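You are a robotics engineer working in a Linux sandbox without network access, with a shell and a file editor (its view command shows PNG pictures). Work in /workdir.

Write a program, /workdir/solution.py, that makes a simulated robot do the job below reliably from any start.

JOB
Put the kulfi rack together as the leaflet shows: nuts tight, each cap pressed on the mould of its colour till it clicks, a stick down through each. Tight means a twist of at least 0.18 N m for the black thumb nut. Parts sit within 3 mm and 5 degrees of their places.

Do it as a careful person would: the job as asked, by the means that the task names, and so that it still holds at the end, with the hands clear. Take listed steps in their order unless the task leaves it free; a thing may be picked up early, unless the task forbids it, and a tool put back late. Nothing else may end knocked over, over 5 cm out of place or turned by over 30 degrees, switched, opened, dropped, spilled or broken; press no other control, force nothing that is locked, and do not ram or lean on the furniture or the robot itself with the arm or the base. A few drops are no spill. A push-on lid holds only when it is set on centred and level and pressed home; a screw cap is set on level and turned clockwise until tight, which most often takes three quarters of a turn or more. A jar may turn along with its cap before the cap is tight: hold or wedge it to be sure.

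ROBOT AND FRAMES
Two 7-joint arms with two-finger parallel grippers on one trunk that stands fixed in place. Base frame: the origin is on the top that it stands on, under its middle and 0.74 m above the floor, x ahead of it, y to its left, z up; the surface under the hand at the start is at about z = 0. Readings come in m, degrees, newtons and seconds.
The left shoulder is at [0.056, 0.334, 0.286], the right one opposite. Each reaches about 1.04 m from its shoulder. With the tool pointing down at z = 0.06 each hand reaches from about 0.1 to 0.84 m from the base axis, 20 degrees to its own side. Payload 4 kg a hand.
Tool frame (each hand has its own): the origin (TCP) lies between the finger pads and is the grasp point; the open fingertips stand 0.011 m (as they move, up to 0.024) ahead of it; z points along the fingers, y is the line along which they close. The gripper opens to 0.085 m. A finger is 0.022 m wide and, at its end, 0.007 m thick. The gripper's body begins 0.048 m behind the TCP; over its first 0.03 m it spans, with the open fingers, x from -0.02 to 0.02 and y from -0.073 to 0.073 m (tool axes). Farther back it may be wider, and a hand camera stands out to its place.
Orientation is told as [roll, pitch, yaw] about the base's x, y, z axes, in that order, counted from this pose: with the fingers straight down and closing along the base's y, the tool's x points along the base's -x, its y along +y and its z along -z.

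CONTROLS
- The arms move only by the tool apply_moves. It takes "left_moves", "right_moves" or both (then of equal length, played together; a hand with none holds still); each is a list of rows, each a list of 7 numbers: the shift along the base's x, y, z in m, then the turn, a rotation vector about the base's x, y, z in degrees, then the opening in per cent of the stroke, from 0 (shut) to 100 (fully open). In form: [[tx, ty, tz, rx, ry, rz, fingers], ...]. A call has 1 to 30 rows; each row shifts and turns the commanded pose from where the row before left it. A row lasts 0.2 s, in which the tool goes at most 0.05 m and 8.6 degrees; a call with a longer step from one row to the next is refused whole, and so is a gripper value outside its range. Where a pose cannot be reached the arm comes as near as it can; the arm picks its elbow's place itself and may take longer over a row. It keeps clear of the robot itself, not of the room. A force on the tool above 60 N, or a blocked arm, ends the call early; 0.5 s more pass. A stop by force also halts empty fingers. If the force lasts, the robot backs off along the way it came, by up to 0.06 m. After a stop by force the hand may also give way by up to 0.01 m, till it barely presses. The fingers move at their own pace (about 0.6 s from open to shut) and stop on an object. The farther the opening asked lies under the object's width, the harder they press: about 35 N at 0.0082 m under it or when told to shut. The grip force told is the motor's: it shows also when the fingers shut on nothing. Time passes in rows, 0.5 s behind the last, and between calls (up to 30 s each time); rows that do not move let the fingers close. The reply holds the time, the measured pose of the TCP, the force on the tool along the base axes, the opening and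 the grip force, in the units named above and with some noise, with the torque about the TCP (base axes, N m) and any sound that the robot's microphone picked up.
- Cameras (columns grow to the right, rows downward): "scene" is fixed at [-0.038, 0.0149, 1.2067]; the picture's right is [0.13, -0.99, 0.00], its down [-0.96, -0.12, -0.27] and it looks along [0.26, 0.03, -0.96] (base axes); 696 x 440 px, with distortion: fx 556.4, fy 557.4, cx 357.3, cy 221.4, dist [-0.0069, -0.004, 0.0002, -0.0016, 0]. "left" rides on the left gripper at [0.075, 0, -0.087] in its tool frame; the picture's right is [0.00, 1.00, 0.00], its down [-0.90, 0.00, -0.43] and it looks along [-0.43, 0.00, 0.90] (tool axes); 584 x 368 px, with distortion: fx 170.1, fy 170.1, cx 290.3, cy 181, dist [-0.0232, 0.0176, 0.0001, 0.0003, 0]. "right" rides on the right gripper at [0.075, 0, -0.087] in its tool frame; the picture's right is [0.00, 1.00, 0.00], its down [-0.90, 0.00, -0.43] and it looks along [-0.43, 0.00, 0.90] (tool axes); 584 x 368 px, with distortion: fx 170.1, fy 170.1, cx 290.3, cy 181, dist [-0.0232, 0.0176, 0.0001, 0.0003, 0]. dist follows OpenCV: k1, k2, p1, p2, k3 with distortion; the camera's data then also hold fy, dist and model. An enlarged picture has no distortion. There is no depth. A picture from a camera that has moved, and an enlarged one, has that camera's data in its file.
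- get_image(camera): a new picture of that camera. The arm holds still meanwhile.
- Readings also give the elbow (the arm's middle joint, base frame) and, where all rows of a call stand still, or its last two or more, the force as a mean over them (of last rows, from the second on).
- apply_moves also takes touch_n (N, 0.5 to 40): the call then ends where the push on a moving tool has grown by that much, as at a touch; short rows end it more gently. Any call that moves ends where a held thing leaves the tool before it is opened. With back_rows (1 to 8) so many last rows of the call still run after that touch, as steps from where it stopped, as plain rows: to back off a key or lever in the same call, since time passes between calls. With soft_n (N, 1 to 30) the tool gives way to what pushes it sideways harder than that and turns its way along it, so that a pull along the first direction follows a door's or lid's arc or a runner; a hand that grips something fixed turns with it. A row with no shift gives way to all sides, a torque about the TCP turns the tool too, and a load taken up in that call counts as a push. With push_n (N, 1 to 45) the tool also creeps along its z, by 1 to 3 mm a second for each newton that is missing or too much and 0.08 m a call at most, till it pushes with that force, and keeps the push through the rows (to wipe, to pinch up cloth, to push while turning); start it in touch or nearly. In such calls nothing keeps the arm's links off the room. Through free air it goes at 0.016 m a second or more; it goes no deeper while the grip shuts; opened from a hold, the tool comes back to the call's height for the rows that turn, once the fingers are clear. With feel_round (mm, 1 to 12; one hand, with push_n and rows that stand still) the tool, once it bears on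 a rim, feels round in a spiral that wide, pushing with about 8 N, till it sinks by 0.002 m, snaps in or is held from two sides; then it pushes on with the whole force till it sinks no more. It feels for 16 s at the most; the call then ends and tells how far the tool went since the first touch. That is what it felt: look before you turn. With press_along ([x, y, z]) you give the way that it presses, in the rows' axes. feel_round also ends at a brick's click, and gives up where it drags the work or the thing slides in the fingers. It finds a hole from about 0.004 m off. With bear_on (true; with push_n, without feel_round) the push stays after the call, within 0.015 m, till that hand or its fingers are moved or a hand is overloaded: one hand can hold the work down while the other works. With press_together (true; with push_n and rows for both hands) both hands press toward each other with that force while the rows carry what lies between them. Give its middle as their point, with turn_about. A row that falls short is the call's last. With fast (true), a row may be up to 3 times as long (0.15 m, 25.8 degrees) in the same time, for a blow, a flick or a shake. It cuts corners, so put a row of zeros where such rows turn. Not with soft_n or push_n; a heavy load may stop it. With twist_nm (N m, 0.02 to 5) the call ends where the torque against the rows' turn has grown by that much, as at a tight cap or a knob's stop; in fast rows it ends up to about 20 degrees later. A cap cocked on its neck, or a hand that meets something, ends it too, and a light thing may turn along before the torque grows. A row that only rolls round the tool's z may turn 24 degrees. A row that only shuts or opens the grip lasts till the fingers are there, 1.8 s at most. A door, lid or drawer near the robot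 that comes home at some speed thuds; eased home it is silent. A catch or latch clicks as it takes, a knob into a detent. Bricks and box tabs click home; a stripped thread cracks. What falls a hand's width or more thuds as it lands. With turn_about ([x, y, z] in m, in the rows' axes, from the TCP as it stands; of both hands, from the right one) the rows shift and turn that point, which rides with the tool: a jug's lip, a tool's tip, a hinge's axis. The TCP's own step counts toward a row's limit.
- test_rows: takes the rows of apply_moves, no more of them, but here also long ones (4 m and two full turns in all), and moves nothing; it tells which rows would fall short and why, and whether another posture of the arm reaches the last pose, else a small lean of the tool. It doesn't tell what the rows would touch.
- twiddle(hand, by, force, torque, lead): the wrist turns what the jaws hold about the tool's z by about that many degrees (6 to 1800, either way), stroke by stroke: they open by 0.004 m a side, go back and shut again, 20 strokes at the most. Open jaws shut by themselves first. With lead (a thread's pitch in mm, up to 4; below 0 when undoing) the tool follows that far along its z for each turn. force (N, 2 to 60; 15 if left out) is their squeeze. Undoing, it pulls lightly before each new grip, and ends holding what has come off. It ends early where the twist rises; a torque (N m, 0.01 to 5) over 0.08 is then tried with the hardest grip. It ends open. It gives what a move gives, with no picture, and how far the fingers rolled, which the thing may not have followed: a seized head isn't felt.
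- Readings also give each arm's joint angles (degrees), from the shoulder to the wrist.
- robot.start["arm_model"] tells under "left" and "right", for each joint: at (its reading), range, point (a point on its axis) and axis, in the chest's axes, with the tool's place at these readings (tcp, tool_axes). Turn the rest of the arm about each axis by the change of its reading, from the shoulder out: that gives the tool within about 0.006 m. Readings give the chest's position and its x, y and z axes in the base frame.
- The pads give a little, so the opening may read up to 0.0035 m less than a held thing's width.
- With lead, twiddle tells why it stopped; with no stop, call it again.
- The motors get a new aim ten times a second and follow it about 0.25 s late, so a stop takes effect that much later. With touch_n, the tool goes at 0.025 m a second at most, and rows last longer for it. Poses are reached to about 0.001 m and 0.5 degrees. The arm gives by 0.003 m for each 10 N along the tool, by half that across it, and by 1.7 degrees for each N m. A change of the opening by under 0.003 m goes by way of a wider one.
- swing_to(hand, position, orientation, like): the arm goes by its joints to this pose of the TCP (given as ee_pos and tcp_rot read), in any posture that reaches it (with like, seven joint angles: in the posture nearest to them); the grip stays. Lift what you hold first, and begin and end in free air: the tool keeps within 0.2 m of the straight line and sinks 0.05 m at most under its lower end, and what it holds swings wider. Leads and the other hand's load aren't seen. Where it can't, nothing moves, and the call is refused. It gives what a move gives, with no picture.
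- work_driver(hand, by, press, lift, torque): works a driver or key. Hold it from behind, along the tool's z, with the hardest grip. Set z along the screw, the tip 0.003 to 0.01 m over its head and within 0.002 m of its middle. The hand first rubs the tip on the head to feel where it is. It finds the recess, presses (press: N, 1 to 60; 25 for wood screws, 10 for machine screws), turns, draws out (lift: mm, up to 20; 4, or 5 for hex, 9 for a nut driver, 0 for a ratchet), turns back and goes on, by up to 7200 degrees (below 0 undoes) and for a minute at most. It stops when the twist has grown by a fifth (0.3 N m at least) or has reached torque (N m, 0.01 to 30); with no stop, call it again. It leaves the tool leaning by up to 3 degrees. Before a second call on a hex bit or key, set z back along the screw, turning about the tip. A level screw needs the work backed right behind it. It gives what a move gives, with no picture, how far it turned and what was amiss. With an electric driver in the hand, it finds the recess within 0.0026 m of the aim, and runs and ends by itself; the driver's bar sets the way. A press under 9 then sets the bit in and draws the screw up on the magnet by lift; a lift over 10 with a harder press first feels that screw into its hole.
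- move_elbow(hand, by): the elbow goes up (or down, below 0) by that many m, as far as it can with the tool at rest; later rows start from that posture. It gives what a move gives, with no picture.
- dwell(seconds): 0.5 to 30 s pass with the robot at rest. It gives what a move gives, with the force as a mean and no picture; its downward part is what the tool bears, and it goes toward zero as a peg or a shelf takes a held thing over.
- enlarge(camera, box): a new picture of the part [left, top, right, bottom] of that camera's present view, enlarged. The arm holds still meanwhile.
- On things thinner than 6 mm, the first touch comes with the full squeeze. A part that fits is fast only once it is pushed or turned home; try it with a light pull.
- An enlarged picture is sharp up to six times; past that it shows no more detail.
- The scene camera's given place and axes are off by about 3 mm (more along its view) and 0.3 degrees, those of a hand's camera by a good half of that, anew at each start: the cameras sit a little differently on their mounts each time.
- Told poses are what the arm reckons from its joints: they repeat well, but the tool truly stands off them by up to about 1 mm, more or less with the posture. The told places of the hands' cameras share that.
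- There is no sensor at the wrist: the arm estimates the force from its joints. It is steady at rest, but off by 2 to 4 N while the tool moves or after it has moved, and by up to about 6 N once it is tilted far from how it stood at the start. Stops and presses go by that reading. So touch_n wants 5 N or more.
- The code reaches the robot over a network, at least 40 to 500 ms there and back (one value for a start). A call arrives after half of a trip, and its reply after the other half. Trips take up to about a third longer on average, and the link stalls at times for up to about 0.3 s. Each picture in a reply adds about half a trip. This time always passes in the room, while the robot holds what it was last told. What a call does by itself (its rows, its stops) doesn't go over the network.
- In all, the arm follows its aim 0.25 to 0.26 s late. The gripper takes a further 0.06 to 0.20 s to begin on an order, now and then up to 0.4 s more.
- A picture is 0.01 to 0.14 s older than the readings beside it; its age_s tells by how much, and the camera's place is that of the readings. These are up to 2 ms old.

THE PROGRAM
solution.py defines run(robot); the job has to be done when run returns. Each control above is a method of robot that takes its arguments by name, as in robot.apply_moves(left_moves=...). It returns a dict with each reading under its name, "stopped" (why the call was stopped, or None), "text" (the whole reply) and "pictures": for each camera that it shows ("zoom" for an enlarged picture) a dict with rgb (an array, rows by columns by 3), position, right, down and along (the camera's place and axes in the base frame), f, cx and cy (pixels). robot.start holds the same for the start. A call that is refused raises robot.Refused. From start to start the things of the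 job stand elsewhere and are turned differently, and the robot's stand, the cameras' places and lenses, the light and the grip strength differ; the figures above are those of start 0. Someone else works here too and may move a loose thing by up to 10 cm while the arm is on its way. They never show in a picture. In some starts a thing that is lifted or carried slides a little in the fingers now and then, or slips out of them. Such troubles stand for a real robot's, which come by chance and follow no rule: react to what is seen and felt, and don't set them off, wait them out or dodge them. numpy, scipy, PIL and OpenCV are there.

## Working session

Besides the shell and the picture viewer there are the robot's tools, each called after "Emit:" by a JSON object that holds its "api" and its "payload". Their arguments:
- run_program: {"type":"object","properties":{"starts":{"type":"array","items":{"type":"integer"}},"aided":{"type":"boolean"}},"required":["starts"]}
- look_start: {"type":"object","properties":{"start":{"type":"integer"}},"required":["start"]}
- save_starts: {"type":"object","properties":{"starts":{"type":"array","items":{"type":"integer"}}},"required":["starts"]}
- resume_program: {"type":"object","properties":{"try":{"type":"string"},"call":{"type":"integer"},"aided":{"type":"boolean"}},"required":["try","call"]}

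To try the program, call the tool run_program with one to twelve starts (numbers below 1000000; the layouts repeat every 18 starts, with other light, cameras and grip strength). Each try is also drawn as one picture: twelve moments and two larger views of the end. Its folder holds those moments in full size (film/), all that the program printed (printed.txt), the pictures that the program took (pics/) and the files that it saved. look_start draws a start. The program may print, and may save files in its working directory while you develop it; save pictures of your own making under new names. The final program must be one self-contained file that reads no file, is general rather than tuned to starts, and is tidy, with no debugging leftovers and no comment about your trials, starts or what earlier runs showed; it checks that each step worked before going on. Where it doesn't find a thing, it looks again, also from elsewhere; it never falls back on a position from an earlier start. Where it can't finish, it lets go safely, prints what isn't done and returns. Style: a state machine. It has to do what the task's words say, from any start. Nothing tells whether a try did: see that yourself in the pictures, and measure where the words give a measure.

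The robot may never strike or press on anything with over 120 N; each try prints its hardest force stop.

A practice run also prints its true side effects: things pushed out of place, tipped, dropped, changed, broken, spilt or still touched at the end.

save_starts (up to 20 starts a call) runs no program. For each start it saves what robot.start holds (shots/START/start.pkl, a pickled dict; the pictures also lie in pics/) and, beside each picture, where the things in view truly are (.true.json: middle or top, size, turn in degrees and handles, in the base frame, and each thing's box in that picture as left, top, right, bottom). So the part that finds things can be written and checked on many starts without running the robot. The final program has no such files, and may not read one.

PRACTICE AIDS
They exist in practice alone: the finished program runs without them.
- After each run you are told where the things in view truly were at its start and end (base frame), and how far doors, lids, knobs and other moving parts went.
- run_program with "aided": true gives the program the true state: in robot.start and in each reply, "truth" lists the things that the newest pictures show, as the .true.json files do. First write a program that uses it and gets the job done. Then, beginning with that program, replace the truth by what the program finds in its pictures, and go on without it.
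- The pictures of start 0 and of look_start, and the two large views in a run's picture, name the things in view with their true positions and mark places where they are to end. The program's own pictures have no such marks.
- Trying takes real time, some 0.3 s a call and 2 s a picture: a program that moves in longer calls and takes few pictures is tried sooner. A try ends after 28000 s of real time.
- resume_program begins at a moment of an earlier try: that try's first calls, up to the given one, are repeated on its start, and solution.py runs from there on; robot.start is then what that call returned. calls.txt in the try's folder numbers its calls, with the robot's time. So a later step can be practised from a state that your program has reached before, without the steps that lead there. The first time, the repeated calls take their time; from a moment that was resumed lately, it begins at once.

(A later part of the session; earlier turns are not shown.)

```bash
cd /workdir && cat src/30_vision.py src/40_table.py
```

```text
# ---------------------------------------------------------------------------------------------- vision

# Each look's hue in degrees, its tolerance, and the range of saturation over which it sets in.
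HUES = {"pink": (-8, 30, 0.15, 0.4), "orange": (65, 24, 0.35, 0.7), "green": (160, 38, 0.2, 0.42),
        "blue": (232, 30, 0.3, 0.6), "bamboo": (78, 22, 0.1, 0.3)}
AREA = np.array([[-0.08, -0.88], [0.76, 0.88]])
PAD_DEPTH = 0.115  # how far the finger pads, on which a hand's camera is trued, are ahead of it


def level(value, knee):
    """Rises from 0 toward 1 and is half way at the knee."""
    value = np.maximum(value, 0)
    return value / (value + knee)


class View:
    """An undistorted picture with its camera's pose."""

    def __init__(self, picture, side, correction):
        self.side = side
        self.rgb = np.float32(picture["rgb"]) / 255
        self.logs = np.log(cv2.GaussianBlur(self.rgb, (0, 0), 0.7) + 0.04)
        axes = Rotation.from_matrix(np.transpose([picture[k] for k in ("right", "down", "along")])).as_matrix()
        self.camera = correction @ Pose(picture["position"], axes)
        self.f, self.centre = picture["f"], np.array([picture["cx"], picture["cy"]])
        self.clear = np.pad(np.ones_like(self.rgb[3:-3, 3:-3, 0]), 3)
        self.cache = {}

    def without(self, solids):
        """The same view, less what these clouds of points cover."""
        view = copy(self)
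        view.clear = self.clear.copy()
        for points in solids:
            points = points[self.depth(points) > 0.02]
            if len(points):
                cv2.fillConvexPoly(view.clear, cv2.convexHull(np.int32(self.project(points).round())), 0)
        return view

    def depth(self, points):
        return (points - self.camera.p) @ self.camera.axis

    def project(self, points):
        local = self.camera.local(points)
        return local[..., :2] / np.maximum(local[..., 2:], MM) * self.f + self.centre

    @staticmethod
    def read(image, pixels):
        return cv2.remap(image, np.float32(pixels).clip(-9, 9999), None, cv2.INTER_LINEAR)

    def shows(self, points):
        return (self.read(self.clear, self.project(points)[None])[0] > 0.9) & (self.depth(points) > 0.02)

    def likeness(self, look):
        """A picture that is high where a thing of that look shows, by about 1 over its surroundings."""
        if look not in self.cache:
            r, g, b = cv2.split(self.logs)
            if look in HUES:
                hue, tolerance, dull, strong = HUES[look]
                saturation, angle = cv2.cartToPolar((r - g) * 0.707, (r + g - 2 * b) * 0.408, angleInDegrees=True)
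                self.cache[look] = (np.clip((saturation - dull) / (strong - dull), 0, 1)
                                    * np.clip(2 - 2 * np.abs(wrap(angle - hue)) / tolerance, 0, 1)
                                    * (0.4 + np.exp(cv2.max(cv2.max(r, g), b))))
            else:
                self.cache[look] = {"bright": g, "dark": -g, "black": 2 * np.clip(b - r, -0.3, 0.15) - g}[look]
        return self.cache[look]

    def slopes(self, look, blur):
        """The gradients, across and down, of the three colours and the likeness."""
        key = look, max(0, round(np.log2(blur / 0.8)))
        if key not in self.cache:
            sigma = 0.8 * 2 ** key[1]
            smooth = cv2.GaussianBlur(np.dstack([self.rgb, self.likeness(look)]), (0, 0), sigma)
            self.cache[key] = [cv2.Sobel(smooth, -1, *order, ksize=1, scale=1.5 * sigma) for order in ((1, 0), (0, 1))]
        return self.cache[key]

    def edge_at(self, look, blur, pixels, outward):
        """Across each row's outward direction: the contrast, how clean an edge it is, and how the likeness drops."""
        across, down = (self.read(image, pixels) for image in self.slopes(look, blur))
        nx, ny = np.float32(outward.T)[:, :, None, None]
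        normal, along = across * nx + down * ny, across * ny - down * nx
        contrast = norm(normal[..., :3])
        return contrast, level(contrast - 1.5 * norm(along[..., :3]), 0.02), level(-normal[..., 3], 0.05)


def ray_hits(faces, eye, points, beyond):
    """Which of the rays from the eye to the points, drawn out to `beyond` times their length, pass through a solid."""
    slope = (points - eye) @ faces[:, :3].T + 1e-12
    crossing = -(faces[:, :3] @ eye + faces[:, 3] + 0.2 * MM) / slope
    return np.where(slope < 0, crossing, 0).max(axis=1) < np.where(slope > 0, crossing, beyond).min(axis=1)


def marks_from(eye, shape):
    """The dashes of a shape's lines that show from a point of its frame; the look lies to the left of each."""
    hidden = [ray_hits(faces, eye, shape.marks.mean(axis=1), 1) for faces in shape.faces]
    return shape.marks[~np.any(hidden, axis=0)]


def silhouette_from(eye, shape):
    """The dashes along a round shape's silhouette; flat shapes go by their lines alone."""
    found = [np.zeros((0, 2, 3))]
    sight = Pose(eye, turn_onto(Z, shape.middle - eye))
    for k, solid in enumerate([] if shape.period else map(np.vstack, shape.solids)):
        local = sight.local(solid)
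        rim = cv2.convexHull(np.float32(local[:, :2] / local[:, 2:]), clockwise=True, returnPoints=False)
        pieces = dashes(solid[rim.ravel()], shape.grain / 2)
        for faces in shape.faces[:k] + shape.faces[k + 1:]:
            pieces = pieces[~ray_hits(faces, eye, pieces.mean(axis=1), 2)]
        found.append(pieces)
    return np.vstack(found)


def visible_edges(thing, pose, views, others):
    """For each view that shows some: the points on the thing's edges, and their outward directions in the picture."""
    for view in views:
        eye = pose.local(view.camera.p)
        pieces = pose(np.vstack([marks_from(eye, thing.shape), silhouette_from(eye, thing.shape)]))
        pieces = pieces[view.shows(pieces.mean(axis=1))] if len(pieces) else pieces
        sight = unit(pose(thing.shape.middle) - view.camera.p)
        for other in others:
            if norm(np.cross(other.middle - view.camera.p, sight)) < other.shape.radius + thing.shape.radius:
                for faces in other.shape.faces:
                    local = other.pose.local(pieces.mean(axis=1))
                    pieces = pieces[~ray_hits(faces, other.pose.local(view.camera.p), local, 1)]
        if len(pieces) >= 10:
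            along = unit(np.diff(view.project(pieces), axis=1)[:, 0])
            yield view, pieces.mean(axis=1), along[:, ::-1] * (-1, 1)


def pixel_rates(view, points, frame):
    """How the points' pixels move with a shift (per metre) or a turn (per degree) on the frame's axes."""
    motions = list(frame.R.T) + [np.radians(np.cross(axis, points - frame.p)) for axis in frame.R.T]
    return np.stack([view.project(points + 1e-5 * m) - view.project(points) for m in motions], axis=-1) * 1e5


@dataclass
class Match:
    pose: Pose
    support: float = 0.0  # from 0 to 1: how well the pictures bear out the edges that should show
    shown: int = 0        # how many points on its edges should show

    @property
    def evidence(self):
        return (self.support - 0.2) * self.shown


def fit(thing, start, views, shift, swing, others=(), frame=None):
    """Lays a thing's edges on those in the pictures; it may shift (mm) and swing (degrees) so far on the frame's axes."""
    frame = frame or Pose(start(thing.shape.middle))
    slack = np.r_[np.multiply(shift, MM), swing] + 1e-6

    def moved(by):
        return frame @ Pose(by[:3], turn(by[3:6])) @ frame.inverse @ start

    sweep = slack * np.repeat([1, np.radians(thing.shape.radius) / 2], 3)
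    step = 0.7 * MM
    while np.prod(2 * np.round(sweep / step) + 1) > 1500:
        step *= 1.15
    counts = np.round(sweep / step).astype(int)
    trials = np.array(list(product(*(range(-n, n + 1) for n in counts)))) / np.maximum(counts, 1)
    scores = np.zeros(len(trials))
    for view, points, outward in visible_edges(thing, start, views, others):
        points, outward = (values[::1 + len(values) // 80] for values in (points, outward))
        pixels = view.project(points)[:, None] + (pixel_rates(view, points, frame) @ (trials * slack).T).swapaxes(1, 2)
        scale = view.f / view.depth(points).mean()
        _, clean, drop = view.edge_at(thing.look, 0.4 * step * scale, pixels, outward)
        scores += (clean * (0.3 + 0.7 * drop)).sum(axis=0)

    # Each hand's camera may also be turned a little on its mount: two more unknowns for each.
    change = np.r_[slack * trials[np.argmax(scores * (1 - 0.03 * norm(trials) ** 2))], np.zeros(4)]
    firmness = np.diag(9 / np.r_[slack, np.full(4, 0.8)] ** 2)
    for tolerance in np.geomspace(max(step, 1.5 * MM), 0.3 * MM, 4):
        peaks = [edge_peaks(thing.look, tolerance, frame, change, *seen)
                 for seen in visible_edges(thing, moved(change), views, others)]
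        if not peaks:
            return Match(start)
        rates, offsets, strengths = map(np.concatenate, zip(*peaks))
        rows = np.arange(len(rates))
        for _ in range(8):
            pull = strengths * np.exp(-0.5 * (offsets - (rates @ change)[:, None]) ** 2)
            best = pull.argmax(axis=1)
            weighted = rates.T * pull[rows, best] * 40 / len(rows)
            change = np.linalg.solve(weighted @ rates + firmness, weighted @ offsets[rows, best])
    return Match(moved(change), pull[rows, best].sum() / (len(rows) + 10), len(rows))


def edge_peaks(look, tolerance, frame, change, view, points, outward):
    """The edges beside each point: how the point moves across them, their offsets (in tolerances) and strengths."""
    depth = view.depth(points)
    width = max(1.0, tolerance * view.f / depth.mean())
    swivel = outward * (np.radians(view.f) * (1 - PAD_DEPTH / depth))[:, None]
    rates = np.hstack([np.einsum("ni,nik->nk", outward, pixel_rates(view, points, frame))]
                      + [swivel * (side == view.side) for side in SIDES]) / width
    offsets = np.linspace(-3, 3, 19) + (rates[:, 6:] @ change[6:])[:, None]
    pixels = view.project(points)[:, None] + outward[:, None] * offsets[..., None] * width
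    contrast, clean, drop = view.edge_at(look, width / 3, pixels, outward)
    drop = cv2.dilate(drop, np.ones((1, 1 + 2 * int(1 + 5 / width)), np.uint8))  # colour is less sharp than brightness
    before, here, after = contrast[:, :-2], contrast[:, 1:-1], contrast[:, 2:]
    crest = (here > before) & (here >= after)
    between = crest * (after - before) / np.maximum(4 * here - 2 * before - 2 * after, 1e-9) / 3
    return (rates, offsets[:, 1:-1] + between + (rates[:, :6] @ change[:6])[:, None],
            (clean * (0.3 + 0.7 * drop))[:, 1:-1] * crest)


def swung_stick(view, pose, pivot, slide):
    """A held stick's pose, swung about the pivot's y until its tip is where its two edges end in the picture.

    To one camera, sliding looks like swinging: a stick that seems too long by no more than `slide` is left as it is.
    """
    angles = np.arange(-16, 16.1, 0.25)
    poses = [pivot @ Pose(R=turn(Y * angle)) @ pivot.inverse @ pose for angle in angles]
    tips, flanks = np.array([pose.p for pose in poses]), []
    for side in (pivot.R @ Y, pivot.R @ -Y):
        pixels = view.project(tips[:, None] + np.linspace(1.9 * MM, 3.3 * MM, 6)[:, None] * side)
        _, clean, drop = view.edge_at("bamboo", 1, pixels, unit(pixels[:, -1] - pixels[:, 0]))
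        flanks.append((clean * (0.3 + 0.7 * drop)).max(axis=1))
    band = (np.minimum(np.sqrt(flanks[0] * flanks[1]), 0.3) - 0.13) * view.shows(tips)
    *lengths, shortest, longest = norm(view.project(np.vstack([tips, pose.p, pose(-Z * slide)])) - view.project(pivot.p))
    outward = np.argsort(lengths)
    end = outward[np.cumsum(band[outward]).argmax()]
    swung = 2.5 < abs(angles[end]) < 16 and not shortest < lengths[end] < longest
    return poses[end] if swung and view.shows(tips)[end - 1:end + 2].all() else pose


def plan_view(views, look, z, cell):
    """The views' likeness, laid together on a level plane; its rows run along x and its columns along y."""
    xs, ys = (np.arange(low, high, cell, dtype=np.float32) for low, high in AREA.T)
    total = np.zeros((len(xs), len(ys), 2), np.float32)
    for view in views:
        lens = np.array([[view.f, 0, view.centre[0]], [0, view.f, view.centre[1]], [0, 0, 1]])
        plane = np.c_[Y * cell, X * cell, np.r_[AREA[0], z] - view.camera.p]
        layers = cv2.GaussianBlur(np.dstack([view.likeness(look) * view.clear, view.clear]), (0, 0),
                                  0.4 * cell * view.f / view.camera.p[2])
        laid = cv2.warpPerspective(layers, lens @ view.camera.R.T @ plane, (len(ys), len(xs)),
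                                   flags=cv2.INTER_LINEAR | cv2.WARP_INVERSE_MAP)
        dx, dy, dz = (np.float32(a - b) for a, b in zip((xs[:, None], ys, z), view.camera.p))
        ahead = dx * view.camera.axis[0] + dy * view.camera.axis[1] + dz * view.camera.axis[2] > 0
        total += laid * (ahead / (dx ** 2 + dy ** 2 + dz ** 2))[..., None]
    return np.where(total[..., 1] > 0.1, total[..., 0] / np.maximum(total[..., 1], 0.1), np.nan)


def search(thing, tilt, floor, views, others, count):
    """The likeliest poses, at most `count`, of a thing that rests at this tilt anywhere on the table."""
    shape, cell = thing.shape, thing.shape.grain
    rest = shape.resting(0, 0, floor, 0, tilt)
    pieces = rest((marks_from if shape.period else silhouette_from)(rest.local(Z * 5), shape))
    pieces = pieces[np.linspace(0, len(pieces) - 1, 48 if shape.period else 24).astype(int)]
    points, outward = pieces.mean(axis=1), unit(np.cross(pieces[:, 1] - pieces[:, 0], Z))
    heights = np.round(points[:, 2] / (2 * cell)) * 2 * cell
    margin = int(shape.radius / cell) + 3
    covers = [other.pose(np.vstack([dashes(loop, 4 * MM)[:, 0] for loop in solid]))
              for other in others for solid in other.shape.solids if other.pose(solid[-1])[:, 2].max() > floor + 0.01]
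    views = [view.without(covers) for view in views]
    maps = {z: np.pad(plan_view(views, thing.look, z, cell), margin, constant_values=np.nan) for z in set(heights)}

    def shifted(z, offset):
        i, j = np.round(offset[:2] / cell).astype(int)
        return maps[z][margin + i:i - margin, margin + j:j - margin]

    span = 360 if 0 < tilt < 180 else shape.period
    best = best_yaw = np.zeros_like(shifted(heights[0], np.zeros(2)))
    for yaw in np.linspace(0, span, 1 + int(np.radians(span) * shape.radius / (2 * cell)), endpoint=False):
        R, score = turn(Z * yaw), np.zeros_like(best)
        for z, point, out in zip(heights, points @ R.T, outward @ R.T * 1.3 * cell):
            drop = np.clip(shifted(z, point - out) - shifted(z, point + out), -0.4, 0.4)
            score += cv2.patchNaNs(drop, 0)
        best_yaw, best = np.where(score > best, yaw, best_yaw), np.maximum(score, best)
    poses = []
    while len(poses) < count and best.max() > 0.05 * len(points):
        i, j = np.unravel_index(best.argmax(), best.shape)
        poses.append(shape.resting(*(AREA[0] + (i * cell, j * cell)), floor, best_yaw[i, j], tilt))
        cv2.circle(best, (int(j), int(i)), 9, 0, -1)
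    return poses


def spread(*ranges):
    return np.stack(np.meshgrid(*ranges), axis=-1).reshape(-1, 3) * MM


def round_trials(thing, near, views):
    """Places near a point where something of a round part's look stands out, and all ways in which it may be turned."""
    shape, across, salience = thing.shape, np.arange(-70, 70, 2.5), 0
    places = spread(across, across, range(3, 150, 6)) + near * (1, 1, 0)
    for view in views:
        size = 0.3 * np.ptp(shape.corners[:, 1]) * view.f / view.depth(near)
        fine, coarse = (cv2.GaussianBlur(view.likeness(thing.look), (0, 0), sigma) for sigma in (size, 3 * size))
        salience += view.read((fine - coarse).clip(0, 0.3) * view.clear, view.project(places.reshape(len(across), -1, 3)))
    step = min(25, np.degrees(6 * MM / shape.radius))
    return (places[np.argsort(-salience.ravel())[:1200]],
            [turn(Z * yaw) @ turn(Y * tilt) for tilt in np.arange(0, 91 if shape is STICK else 181, 15)
             for yaw in np.linspace(0, 360, 1 + int(360 * np.sin(np.radians(tilt)) / step), endpoint=False)])


def guide_trials(guess):
    """Places and turns round a guess that has the guide lying level, and that may be off by a whole hole."""
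    across = np.arange(-9, 10, 3)
    places = guess.at_height(0)(spread(np.r_[across - 58, across, across + 58], across, range(2, 70, 5)))
    return places, [guess.R @ turn(Z * yaw) @ turn(Y * pitch) @ turn(X * roll)
                    for yaw, pitch, roll in product((-3, 0, 3), range(-25, 26, 5), range(-45, 46, 15))]


def hunt(thing, places, turns, views, others):
    """The best match of a part that has its middle near one of the places and is turned nearly by one of the turns."""
    shape, centre, trials = thing.shape, places.mean(axis=0), []
    for R in turns:
        pose, scores = Pose(centre - R @ shape.middle, R), np.zeros(len(places))
        for view, points, outward in visible_edges(thing, pose, views, ()):
            points, outward = (values[::1 + len(values) // 30] for values in (points, outward))
            pixels = view.project(points[:, None] + (places - centre))
            _, clean, drop = view.edge_at(thing.look, MM * view.f / view.depth(centre), pixels, outward)
            scores += (clean * (0.3 + 0.7 * drop)).mean(axis=0)
        trials.append(Match(pose.shifted(places[scores.argmax()] - centre), scores.max()))
    # The second round lets a long part slide along its length.
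    lengthwise, coarse = 0.3 * np.ptp(shape.corners, axis=0) / MM, min(10, np.degrees(12 * MM / shape.radius))
    for count, shift, swing in ((10, (5, 5, 6), coarse), (3, lengthwise, 1), (3, (2, 2, 3), coarse / 2)):
        starts = [trial.pose for trial in sorted(trials, key=lambda trial: -trial.support)[:count]]
        trials = [fit(thing, start, views, shift, (swing,) * 3, others, start @ Pose(shape.middle)) for start in starts]
    return max(trials, key=lambda trial: trial.support)


# ------------------------------------------------------------------------------------ what stands where

# The support that a thing needs to be believed, to be measured, to be found, and to be told from a like thing next to it.
FAINT, SEEN, FOUND, SURE = 0.21, 0.3, 0.38, 0.58
NEAREST_WALL = 0.65


def follow_up(thing, start, views, others=(), reach=8):
    """Fits a resting thing near a pose, keeping its height and tilt nearly as they are."""
    if thing.shape is STICK:
        swing = (5, 5, 5)
    elif thing.shape.period and not thing.shape.holds:
        swing = (0.2, 0.2, 3)
    else:
        upright = abs(wrap(start.tilt, 180)) < 1
        swing = (0.3, 0.3, 3 * bool(thing.shape.period)) if upright else (6, 6, 10)
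    return fit(thing, start, views, (reach, reach, 3 if thing.shape.period else 1), swing, others)


def likelier(expected, free, margin=0.1):
    """The match that keeps to what was expected, unless the freer one is clearly better."""
    return free if free.support > expected.support + margin else expected


def apart(points, taken):
    """The points that are near neither an earlier one nor one that is taken."""
    kept = []
    for point in points:
        if all(norm((point - other)[:2]) > 0.04 for other in kept + taken):
            kept.append(point)
    return kept


def sits(part, goal):
    """Whether a part is in its place, all along its length; a stick has play in its cap."""
    ends = np.array([X * x * MM for x in POSTS]) if part.shape is GUIDE else part.shape.middle[None]
    misses = norm(part.pose(ends)[:, None] - goal(ends)).min(axis=1)
    play = 2 if part.shape is STICK else 1
    return misses.max() < 3 * MM * play and angle_between(part.pose.axis, goal.axis) < 5 * play


class Table:
    """The things on the table, as far as the cameras have shown them."""

    def __init__(self):
        self.rack = Thing(BASE, "bright")
        self.trays = [Thing(BLACK_TRAY, "dark"), Thing(BROWN_TRAY, "dark")]
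        # The things of one group can be taken for each other, so they are searched for together.
        self.groups = [[Thing(LEAFLET, "bright")], [self.rack, Thing(GUIDE, "bright")], self.trays]
        self.groups += [[Thing(CAP, colour), Thing(MOULD, colour)] for colour in COLOURS]
        self.groups += [[Thing(STICK, "bamboo") for _ in SOCKETS], [Thing(NUT, "black") for _ in POSTS]]
        self.seats = leaflet_seats()

    @property
    def things(self):
        return [thing for group in self.groups for thing in group]

    def others(self, *left_out):
        return [thing for thing in self.things if thing.found and thing not in left_out]

    def fitted(self):
        return [seat.part for seat in self.seats if seat.part]

    def alike(self, kind):
        return [thing for thing in self.things if (thing.shape, thing.look) == (kind.shape, kind.look)]

    def loose_for(self, seat):
        return [part for part in self.alike(seat) if part not in self.fitted()]

    def doubtful(self):
        return [thing for thing in self.things if thing.leads and thing not in self.fitted()]

    def floor(self, point):
        """The height of the table, tray or base plate under a point."""
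        for thing, height in [(tray, TRAY_FLOOR) for tray in self.trays] + [(self.rack, 8 * MM)]:
            if thing.spans(point):
                return height
        return 0.0

    def wall(self):
        """How far ahead the wall is at least: it stands behind the leaflet."""
        leaflet = self.groups[0][0]
        return max(NEAREST_WALL, leaflet.pose(LEAFLET.corners)[:, 0].max() + 0.02 if leaflet.pose else 0)

    def covered(self, point):
        return any(thing.spans(point) for thing in self.things)

    def way_out(self, part):
        """The level shift that brings a fallen part out from under the guide's edge."""
        x, y, z = self.rack.pose.local(part.pose(part.shape.corners)).T / MM
        side = np.sign(y.mean()) * (abs(y.mean()) > 25 and self.rack.shape is RACK)
        return self.rack.pose.R @ Y * side * MM * (31 - side * y[(np.abs(x) < 140) & (z < 49)]).max(initial=0)

    def goal(self, seat):
        """Where the seat's part belongs now."""
        return (seat.on.part if seat.on else self.rack).pose @ seat.place

    def holes(self):
        """The holes in which the sticks stand ready."""
        return [self.trays[1].pose @ hole for hole in STICK_HOLES if self.trays[1].found]

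    def hole_at(self, pose):
        return next((hole for hole in self.holes() if norm(hole.p - pose.p) < 12 * MM and pose.tilt < 10), None)

    def note(self, thing, pose):
        if thing is self.rack:
            # The base looks the same from both ends: its first socket is taken to be the one on the robot's left.
            if abs(wrap(pose.yaw - (thing.pose.yaw if thing.pose else -100))) > 90:
                pose = pose @ flat(0, 0, yaw=180)
            for part in self.fitted():
                part.pose = pose @ thing.pose.inverse @ part.pose
        thing.pose, thing.found = pose, True

    def fill(self, seat, part):
        seat.part, part.pose, part.found = part, self.goal(seat), True
        if seat.shape is GUIDE:
            # From here on, base and guide are one thing to the cameras.
            self.rack.shape = RACK
            self.groups = [[thing for thing in group if thing is not part] for group in self.groups]

    def track(self, thing, views, start):
        """Measures a thing that should be near a pose, and tells whether it is."""
        others = self.others(thing)
        match = follow_up(thing, start, views, others)
        if thing.shape.holds and (thing.shape is not STICK or match.support <= SEEN):
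            swing = (1, 4, 4) if thing.shape.period else (12, 12, 12)
            match = likelier(match, fit(thing, start, views, (10, 10, 10), swing, others))
        if match.support > SEEN:
            self.note(thing, match.pose)
        elif match.shown:
            thing.found = False
        return match.support > SEEN

    def review(self, views, near=None, held=None):
        """Checks that the loose things are where they were, searches for the missing, and tells if any had gone."""
        gone = False
        for thing in self.others(held, *self.fitted()):
            if near is None or norm((thing.middle - near)[:2]) < 0.15 + thing.shape.radius:
                match = follow_up(thing, thing.pose, views, self.others(thing), reach=6)
                if match.shown * thing.shape.grain > 5 * thing.shape.radius and match.support < FAINT:
                    thing.found, gone = False, True
        for group in self.groups:
            missing = [thing for thing in group if not thing.found and (thing.pose or near is None)]
            if missing:
                self.locate(missing, views)
        return gone

    def guesses(self, thing, views):
        """Rough poses at which a thing may be; one that was seen before and is lost may also have fallen over."""
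        shape = thing.shape
        if shape is STICK:
            yield from self.holes()
        floors = [0.02 if shape is GUIDE else 0.0]
        if thing.pose and shape.holds:
            floors.append(0.053)
        for tilt, floor in product(shape.tilts if thing.pose else (0,), floors):
            for pose in search(thing, tilt, floor, views, self.others(), 8 if shape is NUT else 3):
                if shape.holds and not floor:
                    pose = pose.shifted(Z * self.floor(pose(shape.middle)))
                yield pose
                if shape.period == 360:
                    yield pose @ flat(0, 0, yaw=180)

    def without_twins(self, thing, views):
        """The views, less the known things of the same kind, which could be taken for this one."""
        outline = thing.shape.corners + 5 * MM * unit(thing.shape.corners * (1, 1, 0))
        twins = [twin.pose(outline) for twin in self.alike(thing) if twin.found and twin is not thing]
        return [view.without(twins) for view in views]

    def merit(self, shape, match):
        """A match's support: less where it has the thing fallen over, and more where it has a stick in its hole."""
        expected = shape is STICK and self.hole_at(match.pose) is not None
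        return match.support - 0.08 * (match.pose.tilt > 20) + (FOUND - FAINT) * expected

    def locate(self, missing, views):
        """Searches the views for these things; the best match is taken first."""
        views = self.without_twins(missing[0], views)
        offers = [(thing.shape, follow_up(thing, pose, views, self.others()))
                  for thing in {thing.shape: thing for thing in missing}.values()
                  for pose in self.guesses(thing, views)]
        offers.sort(key=lambda offer: -self.merit(*offer))
        last_seen = {thing: [thing.middle] if thing.pose else [] for thing in missing}
        for shape, match in offers:
            takers = [thing for thing in missing if thing.shape is shape and not thing.found]
            if takers and self.merit(shape, match) > FOUND and self.vacant(takers[0], match.pose):
                self.note(takers[0], match.pose)
        for thing in missing:
            if thing.shape.holds and (last_seen[thing] or not thing.found):
                places = [match.pose(shape.middle) for shape, match in offers if shape is thing.shape]
                likeliest = apart([thing.middle] + places if thing.found else places, thing.looked_at)[:2]
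                thing.leads = apart(likeliest + last_seen[thing], thing.looked_at)

    def examine(self, part, lead, views):
        """Makes out, from close views, whether a part is at a place and how it lies there."""
        shape, others, views = part.shape, self.others(part), self.without_twins(part, views)
        if shape is GUIDE:
            guesses = (follow_up(part, pose, views, others) for pose in self.guesses(part, views))
            trials = guide_trials(max(guesses, key=lambda match: match.evidence, default=Match(Pose(lead))).pose)
        else:
            trials = round_trials(part, lead, views)
        free = hunt(part, *trials, views, others)
        x, y, height = middle = free.pose(shape.middle)
        starts = self.holes() if shape is STICK else []
        for tilt in shape.tilts:
            yaws = heading(free.pose.axis) + np.arange(0, 360, 20) if 0 < tilt < 180 else [free.pose.yaw]
            for pose in (shape.resting(x, y, self.floor(middle), yaw, tilt) for yaw in yaws):
                perch = height - pose(shape.middle)[2]
                starts.append(pose.shifted(Z * perch * (perch > 15 * MM)))
        resting = max((follow_up(part, start, views, others) for start in starts), key=lambda match: match.evidence)
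        match = likelier(resting, free, 0 if shape is STICK else 0.1)
        part.found = bool(match.support > (FOUND if self.vacant(part, match.pose) else SURE))
        if part.found:
            part.pose, part.leads, part.looked_at = match.pose, [], []
        return part.found

    def vacant(self, thing, pose):
        """Whether no other thing of that look is known to be at this place."""
        room = 0.012 if thing.shape is STICK else thing.shape.radius * (0.5 if thing.shape.period else 1.2)
        return all(norm(other.middle - pose(thing.shape.middle)) > room
                   for other in self.others(thing) if other.look == thing.look)
```

```bash
cd /workdir && cat src/50_space.py src/55_plan.py src/60_arm.py
```

```text
# ------------------------------------------------------------------------------------ ways for the arms

WIDEST_ROLL = 146    # either way from 180, at which the camera faces away from the shoulder
SHORTEST_ARC, LONGEST_ARC = 60, 210  # of one stroke on a nut
TRAVEL_HEIGHT = 0.1  # over every loose part but the sticks
CLEAR_HEIGHT = 0.18  # over the sticks too
LIFT = 0.06
SHELF_DEPTH, SHELF_HEIGHT, SHELF_END_HEIGHT = 0.32, 0.672, 0.64  # its end panel, on the left, hangs lower
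OPEN_BY = 16 * MM    # how much wider than a part the fingers are as they come and go


def box_corners(low, high):
    return np.where(np.array(list(product((0, 1), repeat=3)))[:, None], high, low)


def sweep(side, start, end):
    """Tool poses, half a row apart, from one stance to another."""
    rough = [pose_of(side, stance) for stance in np.linspace(start, end, 5)]
    count = int(4 * max(rows_needed(a, b) for a, b in zip(rough, rough[1:])) + 0.99)
    return [pose_of(side, stance) for stance in np.linspace(start, end, 2 * count + 1)[1:]]


def screwed(tool, angle):
    """The tool pose after it has turned a nut clockwise by an angle."""
    hold = NUT.holds[0]
    pivot = tool(Z * (fingertip(hold.width) - hold.depth))
    return Pose(pivot, turn(-Z * angle)) @ tool.shifted(-pivot)


def offset(a, b):
    """The shift and the turn from one pose to another."""
    return np.r_[b.p - a.p, turn_vector(b.R @ a.R.T)]


def rows_needed(a, b, step=0.045):
    return max(norm(offset(a, b).reshape(2, 3)) / (step, 8.2))


class Space:
    """The room that an arm has, with its fingers at an opening and maybe a part in them.

    Plans keep a little spare from the arm's limits, so that they still hold once things are measured closely.
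    """

    def __init__(self, table, side, opening, left_out=(), load=None, spare=0.0):
        things = table.others(*left_out)
        self.side, self.spare = side, spare
        self.points = np.vstack([MOUNTS.skin] + [thing.pose(thing.shape.skin) for thing in things])
        self.tall = self.points[(self.points[:, 2] > 0.1) & (norm((self.points - shoulder(side))[:, :2]) > 0.07)][::4]
        self.wall = table.wall() - spare
        self.bodies = [(Pose(), *hand_boxes(opening))]
        if load:
            shape, grip = load
            self.bodies.append((grip, shape.corners.min(axis=0)[None], shape.corners.max(axis=0)[None], np.zeros(1)))

    def extent(self, tool, direction):
        """How far the hand and its load reach in a direction."""
        return max(((tool @ frame)(box_corners(low, high)) @ direction + padding).max()
                   for frame, low, high, padding in self.bodies)

    def above(self, tool, entry=0.0):
        """The pose over this one at which ways begin and end."""
        lowest = -self.extent(tool, -Z)
        height = np.clip(lowest + max(LIFT, entry + 0.025), TRAVEL_HEIGHT, CLEAR_HEIGHT)
        return tool.shifted(Z * max(0, height - lowest))

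    def gap(self, tool):
        """How near the hand and its load come to anything but the table; gaps over 0.03 m count as that."""
        near = self.points[self.points[:, 2] > -self.extent(tool, -Z) - 0.03]
        gap = min(0.03, self.wall - 0.01 - self.extent(tool, X))
        for frame, lows, highs, paddings in self.bodies:
            local = (tool @ frame).local(near)
            local = local[np.all((local > lows.min(axis=0) - 0.075) & (local < highs.max(axis=0) + 0.03), axis=1)]
            outside = np.maximum(lows[:, None] - local, local - highs[:, None]).clip(0)
            gap = (norm(outside) - paddings[:, None]).min(initial=gap)
        return gap

    def reaches(self, tool):
        """Whether the arm can hold this pose with its links clear of the shelf, the wall and all else."""
        joints = arm_links(self.side, tool)
        span, bend = joints[2] - joints[0], angle_between(joints[2] - joints[1], tool.axis)
        if not (0.258 + self.spare < norm(span) < 0.72 - self.spare and norm(span[:2]) > 0.15 and bend < 112):
            return False
        links = np.linspace(joints[:-1], joints[1:], 10).reshape(-1, 3)
        x, y, z = links.T
        ceiling = np.where(y > 0.33, SHELF_END_HEIGHT, SHELF_HEIGHT)
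        to_shelf = norm(np.c_[self.wall - SHELF_DEPTH - x, ceiling - z].clip(0)).min()
        return to_shelf > 0.06 and min(self.wall - x.max(), norm(self.tall[:, None] - links).min()) > 0.056

    def admits(self, tool, gap):
        """Whether the arm can work at this pose, with such a gap round the hand."""
        rolls = stance_of(self.side, tool)[ROLL] - 180, joint_angles(self.side, tool)[6]
        return np.abs(rolls).max() < WIDEST_ROLL - self.spare / MM and self.reaches(tool) and self.gap(tool) > gap

    def cost(self, tool, screwing=False):
        """How awkward it is to come straight down to this pose, and maybe turn there; infinite where it can't be done."""
        if not (self.extent(tool, -Z) < 0 and self.admits(tool, self.spare / 8) and self.reaches(tool.shifted(Z * LIFT))):
            return np.inf
        room = min(self.gap(tool.shifted(Z * rise)) for rise in np.linspace(10 * MM, LIFT, 3))
        arc = self.free_arc(tool) if screwing else LONGEST_ARC
        if room <= self.spare / 2 or arc < SHORTEST_ARC + self.spare / MM:
            return np.inf
        roll, lean = stance_of(self.side, tool)[ROLL], 180 - tool.tilt
        strain = np.interp(norm(tool(-Z * HAND_LENGTH) - shoulder(self.side)), (0.26, 0.29, 0.5, 0.72), (1.5, 0, 0, 2))
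        turning = (LONGEST_ARC - arc) / 30 + 3 * (screwing and lean > 2)
        return lean / 10 + (lean / 50) ** 2 + abs(roll - 180) / 150 + max(0, 5 - room / (2 * MM)) + strain + turning

    def viewpoints(self, point):
        """Tool poses from which the camera sees a point from up to four sides."""
        bearing, found = heading(point - shoulder(self.side)), []
        rolls = [hand_axes(bearing + 180 + roll) for roll in (0, 45, -45, 90, -90, 130, -130)]
        for quarter in bearing + np.arange(45, 360, 90):
            tools = (Pose(point + turn(Z * (quarter + aside)) @ X * 0.1 - R @ EYE.p, R).at_height(height)
                     for height, R, aside in product((0.24, 0.2), rolls, (0, 25, -25)))
            found += islice((tool for tool in tools if self.admits(tool, 0.021)), 1)
        return found

    def free_arc(self, tool):
        """How far the hand can turn a nut clockwise from this pose."""
        arc = 0
        while arc < LONGEST_ARC and self.admits(screwed(tool, arc + 15), 6 * MM):
            arc += 15
        return arc

    def route(self, start, goal):
        """A clear way that goes up, across and down, as legs of tool poses; None if there is none."""
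        ends = np.array([stance_of(self.side, tool) for tool in (start, goal)])
        lowest = TRAVEL_HEIGHT + max(tool.p[2] + self.extent(tool, -Z) for tool in (start, goal))

        def passable(tool):
            gone, left = (norm((tool.p - end.p)[:2]) + MM * norm(offset(tool, end)[3:]) for end in (start, goal))
            rising = gone < MM and tool.p[2] > start.p[2]
            return self.reaches(tool) and (rising or self.gap(tool) > min(0.02, gone / 4, left / 4))

        @cache
        def leg(a, b):
            tools = sweep(self.side, a, b)
            return tools[1::2] if all(map(passable, tools[2::5] + tools)) else None

        lanes, rises = (None, 0.3, 0.25, 0.36, 0.44), (0, 0.025, 0.055, 0.09, 0.13, 0.19)
        for lane, rise, level_way in product(lanes, rises, (False, True)):
            tops = ends.copy()
            tops[:, HEIGHT] = lowest + rise if level_way else np.maximum(ends[:, HEIGHT], lowest + rise)
            in_lane = tops.copy()
            if lane:
                # A wrist that is behind the shoulder gives it a wide berth.
                x, y = (tops[:, :2] - shoulder(self.side)[:2]).T
                in_lane[:, WRIST_X] = lane
                in_lane[:, WRIST_Y] += np.sign(y) * (0.04 - x).clip(0)
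            stances = [tuple(stance) for stance in (ends[0], tops[0], *in_lane, tops[1], ends[1])]
            if all(leg(*stances[k:k + 2]) is not None for k in (0, 4, 1, 3, 2)):
                return [leg(a, b) for a, b in zip(stances, stances[1:]) if leg(a, b)]
        return None


# ---------------------------------------------------------------------------------------- grasp planning

LEANS = sorted(range(-175, 181, 5), key=abs)
WIDEST_LEAN = 67  # of the hand from upright
SPARE = 4 * MM


def grip_on(hold, lean):
    """A part's pose in the tool frame, for a hand that leans so far from the part's axis."""
    R = hand_axes(0, lean)
    pad_corner = 5 * MM + 6 * MM * abs(R[0, 2]) + (hold.depth - 5 * MM) * abs(R[2, 2])
    height = hold.high - hold.bite + pad_corner if abs(lean) <= 60 else (hold.low + hold.high) / 2
    return Pose(X * hold.aside + Z * height - R[:, 2] * (fingertip(hold.width) - hold.depth), R).inverse


def hand_poses(shape, pose, grip):
    """The tool poses that hold a part at a pose with the fingers closing level."""
    if not shape.period:
        pose = Pose(pose.p, turn(Z * heading(pose.axis)) @ turn(Y * pose.tilt))
    spins = (0, 180) if shape.period or abs(wrap(pose.tilt, 180)) > 15 else range(0, 360, 15)
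    tools = [pose @ flat(0, 0, yaw=spin) @ grip.inverse for spin in spins]
    return [tool for tool in tools if 180 - tool.tilt < WIDEST_LEAN]


def hand_pose(shape, pose, grip, like):
    """The tool pose that holds a part at a pose and is turned least from another."""
    if shape.period:
        return min(hand_poses(shape, pose, grip), key=lambda tool: norm(offset(like, tool)[3:]), default=like)
    R = turn_onto(like.R @ grip.axis, pose.axis) @ like.R
    return Pose(pose.p - R @ grip.p, R)


def off_the_floor(tool, width, floor):
    """The tool pose, raised where the fingertips would touch the floor."""
    return tool.shifted(Z * max(0, floor + MM - tool(pads(width).corners)[:, 2].min()))


def turning_cost(a, b):
    return norm(offset(a, b)[3:]) / 200


@dataclass
class Move:
    """A part's way to its seat or, where it has to be taken anew first, to a free spot on the table."""
    cost: float
    side: str
    part: Thing
    hold: Hold
    lean: float
    grip: Pose
    source: Pose
    pick: Pose
    place: Pose
    spot: Pose = None


class Planner:
    """Chooses the arm and the grasp for one part."""

    def __init__(self, table, part, shunned):
        self.table, self.part, self.shape, self.shunned = table, part, part.shape, shunned
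        self.spaces = {(side, hold): Space(table, side, hold.width + OPEN_BY, [part], spare=SPARE)
                       for side in SIDES for hold in part.shape.holds}
        self.grasps, self.can_reach = cache(self.grasps), cache(self.can_reach)

    def move_to(self, goal):
        """The move to the goal, else to a spot from where there is one; else a fallen part is taken into the open."""
        now = self.part.pose
        best = self.best_move(now, goal, seating=True)
        # A nut is worth taking anew where that makes it much easier to turn.
        limit = np.inf if not best else best.cost - 2 if self.shape is NUT else 0
        for spot in self.free_spots if limit > 2 else ():
            if best and spot.tilt > (best.spot or goal).tilt + 10:
                break
            move = self.best_move(now, spot, seating=False)
            onward = move and self.best_move(spot, goal, seating=True)
            if onward and onward.cost < limit:
                return move
            if move and not best and (spot.tilt < now.tilt - 30 or now.tilt > 20 and self.can_right(spot)):
                best = move
        return best

    def redirect(self, move, goal):
        """The move of a part that is held already: to the goal if there is one and it can be, else to a free spot."""
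        space = self.spaces[move.side, move.hold]
        for end in [goal] * bool(goal and not move.spot) + self.free_spots:
            places = self.ranked(space, hand_poses(self.shape, end, move.grip), end is goal and self.shape is NUT)
            for _, place in sorted(places, key=lambda place: place[0] + turning_cost(move.place, place[1]))[:3]:
                option = replace(move, place=place, spot=None if end is goal else end)
                if self.can_carry(option, self.part.pose @ move.grip.inverse):
                    return option
        return None

    @cached_property
    def free_spots(self):
        """Poses in which the part can stand, or else lie, between the arms and far from everything."""
        shape = self.shape
        grid = np.array(list(product(np.arange(0.14, 0.5, 0.02), np.arange(-0.5, 0.5, 0.02))))
        spans = np.array([norm(grid - shoulder(side)[:2]) for side in SIDES])
        things = KDTree(next(iter(self.spaces.values())).points[:, :2])
        room = things.query(grid)[0]
        free = (room > 0.04) & (spans.min(axis=0) > 0.28) & [not self.table.covered(np.r_[spot, 0]) for spot in grid]
        merits = free * (1 + room.clip(0, 0.06 + shape.radius) - 0.2 * spans.max(axis=0).clip(0.5))
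        spots = []
        while len(spots) < 8 and merits.max() > 0:
            spots.append(grid[merits.argmax()])
            merits[norm(grid - spots[-1]) < 0.1] = 0
        poses = [shape.resting(x, y, 0, yaw, tilt) for tilt, (x, y) in product(shape.set_downs, spots)
                 for yaw in range(0, 360 if tilt % 180 else shape.period or 1, 45)]
        return [pose for pose in poses if things.query(pose(shape.skin)[:, :2])[0].min() > 0.015]

    def can_right(self, pose):
        """Whether a part that lies so can be put down more upright."""
        return any(self.best_move(pose, spot, seating=False) for spot in self.free_spots if spot.tilt < pose.tilt - 30)

    def best_move(self, source, goal, seating):
        screwing = seating and self.shape is NUT
        sources = [source]
        if self.shape is STICK and source.tilt > 30:
            sources.append(source @ Pose(2 * STICK.middle, turn(Y * 180)))  # its ends are alike
        best = None
        for lean, (side, hold), source in product(LEANS, self.spaces, sources):
            # A hand that leans with its camera on top sees little of a large part.
            extra = 1.5 * self.shape.holds.index(hold) + max(0, lean) * self.shape.radius
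            least = extra + (abs(abs(lean) - source.tilt) + abs(abs(lean) - goal.tilt)) / 10
            if seating and not self.seats_well(hold, lean) or best and least > best.cost:
                continue
            space, picks = self.spaces[side, hold], self.grasps(side, hold, lean, source, False)
            moves = [Move(extra + a + b + turning_cost(pick, place), side, self.part, hold, lean, grip_on(hold, lean),
                          source, pick, place, None if seating else goal)
                     for a, pick in picks for b, place in self.grasps(side, hold, lean, goal, screwing)]
            for move in sorted(moves, key=lambda move: move.cost)[:2 if best else 4]:
                better = not best or move.cost < best.cost
                if better and self.can_reach(space, move.pick) and self.can_carry(move, move.pick):
                    best = move
        return best

    def seats_well(self, hold, lean):
        """Whether a hand that holds the part so has the seat in view, and can turn a nut on it."""
        if self.shape is NUT:
            return hold is NUT.holds[0] and -25 <= lean <= 20
        return (-55 if self.shape is STICK else -WIDEST_LEAN) <= lean <= 20

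    def grasps(self, side, hold, lean, pose, screwing):
        tools = hand_poses(self.shape, pose, grip_on(hold, lean)) if hold.leans[0] <= abs(lean) <= hold.leans[1] else []
        return self.ranked(self.spaces[side, hold],
                           [off_the_floor(tool, hold.width, self.table.floor(tool.p)) for tool in tools], screwing)

    def ranked(self, space, tools, screwing):
        """The tool poses that the arm can take, each with its cost."""
        costs = []
        for tool in tools:
            cost = space.cost(tool, screwing)
            if cost < np.inf:
                cost += sum(0.4 + 2 * (rows_needed(tool, bad) < 3) for side, bad in self.shunned if side == space.side)
                costs.append((cost, tool))
        return costs

    def can_reach(self, space, pick):
        return space.route(rest_pose(space.side), space.above(pick)) is not None

    def can_carry(self, move, start):
        laden = Space(self.table, move.side, move.hold.width, [self.part], (self.shape, move.grip), SPARE)
        return laden.route(laden.above(start), laden.above(move.place)) is not None


# ---------------------------------------------------------------------------------------------- the arms

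class Setback(Exception):
    """A step has not worked out; the job goes on from a safe state."""


class Link:
    """Calls the robot, and keeps its newest readings and what it has heard."""

    def __init__(self, robot):
        self.robot = robot
        self.readings = dict(robot.start)
        self.heard = ""

    def call(self, name, **arguments):
        try:
            reply = getattr(self.robot, name)(**arguments)
        except self.robot.Refused as refusal:
            raise Setback(f"{name} was refused: {refusal}") from refusal
        self.readings.update(reply)
        self.heard += str(reply.get("heard") or "")
        return reply


class Arm:
    def __init__(self, link, side):
        self.link, self.side = link, side
        self.lens = link.robot.start["pictures"][side]
        self.eye_offset = np.zeros(3)  # where the camera truly is, from its told place, on the tool's axes
        self.eye_support = 0
        self.opening = STROKE

    def reading(self, name):
        return np.array(self.link.readings[f"{self.side}_{name}"])

    @property
    def pose(self):
        return tool_pose(self.link.readings, self.side)

    @property
    def elbow_offset(self):
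        """How far the elbow is from its highest place, which the ways are planned for."""
        return norm(self.reading("elbow") - arm_links(self.side, self.pose)[1])

    @property
    def tangled(self):
        return self.elbow_offset > 0.2 or abs(self.reading("joint angles")[2]) > 100

    @property
    def holding(self):
        return self.reading("gripper_force") > 4 and self.reading("width") > self.opening + 1.5 * MM

    # Rows go from the measured pose, so what the arm falls short of its aim is made up for in the next move.

    def row(self, step=(0,) * 6):
        return [*map(float, step), float(100 * self.opening / STROKE)]

    def rows_along(self, legs, step=0.046):
        """Rows through each leg's poses, with a rest between legs so that no corner is cut."""
        rows, at = [], self.pose
        for leg in legs:
            for pose in leg:
                count = int(0.97 * rows_needed(at, pose, step)) + 1
                rows += [self.row(offset(at, pose) / count)] * count
                at = pose
            rows.append(self.row())
        return rows[:-1]

    def rows_screwing(self, angle, step=23.5):
        """Rows that turn the hand clockwise round a nut: an upright hand only rolls, a leaning one swings."""
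        tool = self.pose
        if tool.tilt < 177.5:
            angles = np.linspace(0, angle, int(abs(angle) / min(step, 8)) + 2)
            return self.rows_along([[screwed(tool, part) for part in angles[1:]]])
        count = int(abs(angle) / step) + 1
        return [self.row(np.r_[0, 0, 0, tool.axis * angle / count])] * count

    def rows_opening(self, opening):
        self.opening = np.clip(opening, 0, STROKE)
        return [self.row()]

    def play(self, rows, **guards):
        """Plays the rows and tells whether one of the guards ended them."""
        for first in range(0, len(rows), 30):
            stopped = self.link.call("apply_moves", **{f"{self.side}_moves": rows[first:first + 30]}, **guards)["stopped"]
            if stopped and not (guards and "asked" in stopped or "feel_round" in guards):
                raise Setback(f"the {self.side} arm was stopped: {stopped}")
            if stopped:
                return True
        return False

    def set_fingers(self, opening):
        self.play(self.rows_opening(opening))

    def follow(self, legs):
        """Goes along a way, raising the elbow whenever the turns have swung it aside, and checks that it arrives."""
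        rows = self.rows_along(legs)
        for first in range(0, len(rows), 16):
            self.play(rows[first:first + 16])
            if self.elbow_offset > 0.14 and self.pose.p[2] > TRAVEL_HEIGHT:
                self.link.call("move_elbow", hand=self.side, by=0.3)
        if legs and rows_needed(self.pose, legs[-1][-1]) > 0.4:
            raise Setback(f"the {self.side} arm fell short")

    def go(self, pose):
        self.follow([[pose]])

    def approach(self, pose):
        """Goes to a pose among the things, slowly enough to stop at a touch."""
        if all(self.play(self.rows_along([[pose]], 10 * MM), touch_n=12) for _ in range(2)):
            raise Setback(f"the {self.side} hand has met something")

    def settle(self, pose, tolerance):
        """Goes to a pose and corrects until it is there, sideways, within the tolerance."""
        self.go(pose)
        for _ in range(6):
            error = offset(self.pose, pose)
            if norm(error[:2]) < tolerance and abs(error[2]) < 2 * tolerance and norm(error[3:]) < 0.7 * tolerance / MM:
                return
            self.play([self.row(0.6 * error)])
        if norm(self.pose.p - pose.p) > 2.5 * MM:
            raise Setback(f"the {self.side} arm did not settle")

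    def lower(self, height, step):
        """Goes straight down to a height or until it touches; tells how far above that height it ends."""
        self.play(self.rows_along([[self.pose.at_height(height)]], step), touch_n=7)
        return self.pose.p[2] - height

    def withdraw(self):
        """Draws back from under the shelf, then goes to its resting place by the joints, ending with the elbow up."""
        start, rest = self.pose, rest_pose(self.side)
        self.play(self.rows_along([[start.at_height(max(start.p[2], 0.2))], [tucked_pose(self.side, start)]]))
        angles = Rotation.from_matrix(rest.R @ hand_axes(0).T).as_euler("xyz", degrees=True)
        self.link.call("swing_to", hand=self.side, position=rest.p.tolist(), orientation=angles.tolist(),
                       like=joint_angles(self.side, rest).tolist())

    def picture_of(self, points):
        """An enlarged picture that takes in these points, given in the tool frame, as far as the camera can."""
        local = EYE.local(points)
        pixels = local[:, :2] / np.maximum(local[:, 2:], 0.02) * self.lens["f"] + (self.lens["cx"], self.lens["cy"])
        pixels = pixels.clip((70, 0), np.subtract(self.lens["rgb"].shape[1::-1], (70, 30)))
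        middle, half = (pixels.max(axis=0) + pixels.min(axis=0)) / 2, np.maximum(np.ptp(pixels, axis=0) / 2, 31)
        box = np.r_[middle - half, middle + half].clip(0, self.lens["rgb"].shape[1::-1] * 2)
        return self.link.call("enlarge", camera=self.side, box=box.tolist())["pictures"]["zoom"]

    def view(self, points=None):
        """A view of these points and a little round them, or of all that lies under the hand."""
        tool = self.pose
        if points is None:
            points = tool([(0.22, -0.29, 0.27), (-0.24, 0.29, 0.27), (0.22, 0.29, 0.27)])
        points = tool.local(points)
        picture = self.picture_of(np.vstack([points + (8 * MM, 8 * MM, 0), points - (8 * MM, 8 * MM, 0)]))
        view = View(picture, self.side, Pose(tool.R @ self.eye_offset))
        return view.without(robot_solids(self.link.readings, self.side))

    def true_camera(self):
        """Finds where the camera sits from the look of the open finger pads, unless they have shown well before."""
        if self.eye_support < FOUND:
            shape = pads(float(self.reading("width")))
            views = [View(self.picture_of(np.vstack(pad)), self.side, self.pose.inverse) for pad in shape.solids]
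            match = fit(Thing(shape, "dark"), Pose(), views, (6, 6, 6), (0, 0, 0))
            if match.support > max(self.eye_support, FAINT):
                self.eye_offset, self.eye_support = -match.pose.p, match.support
```

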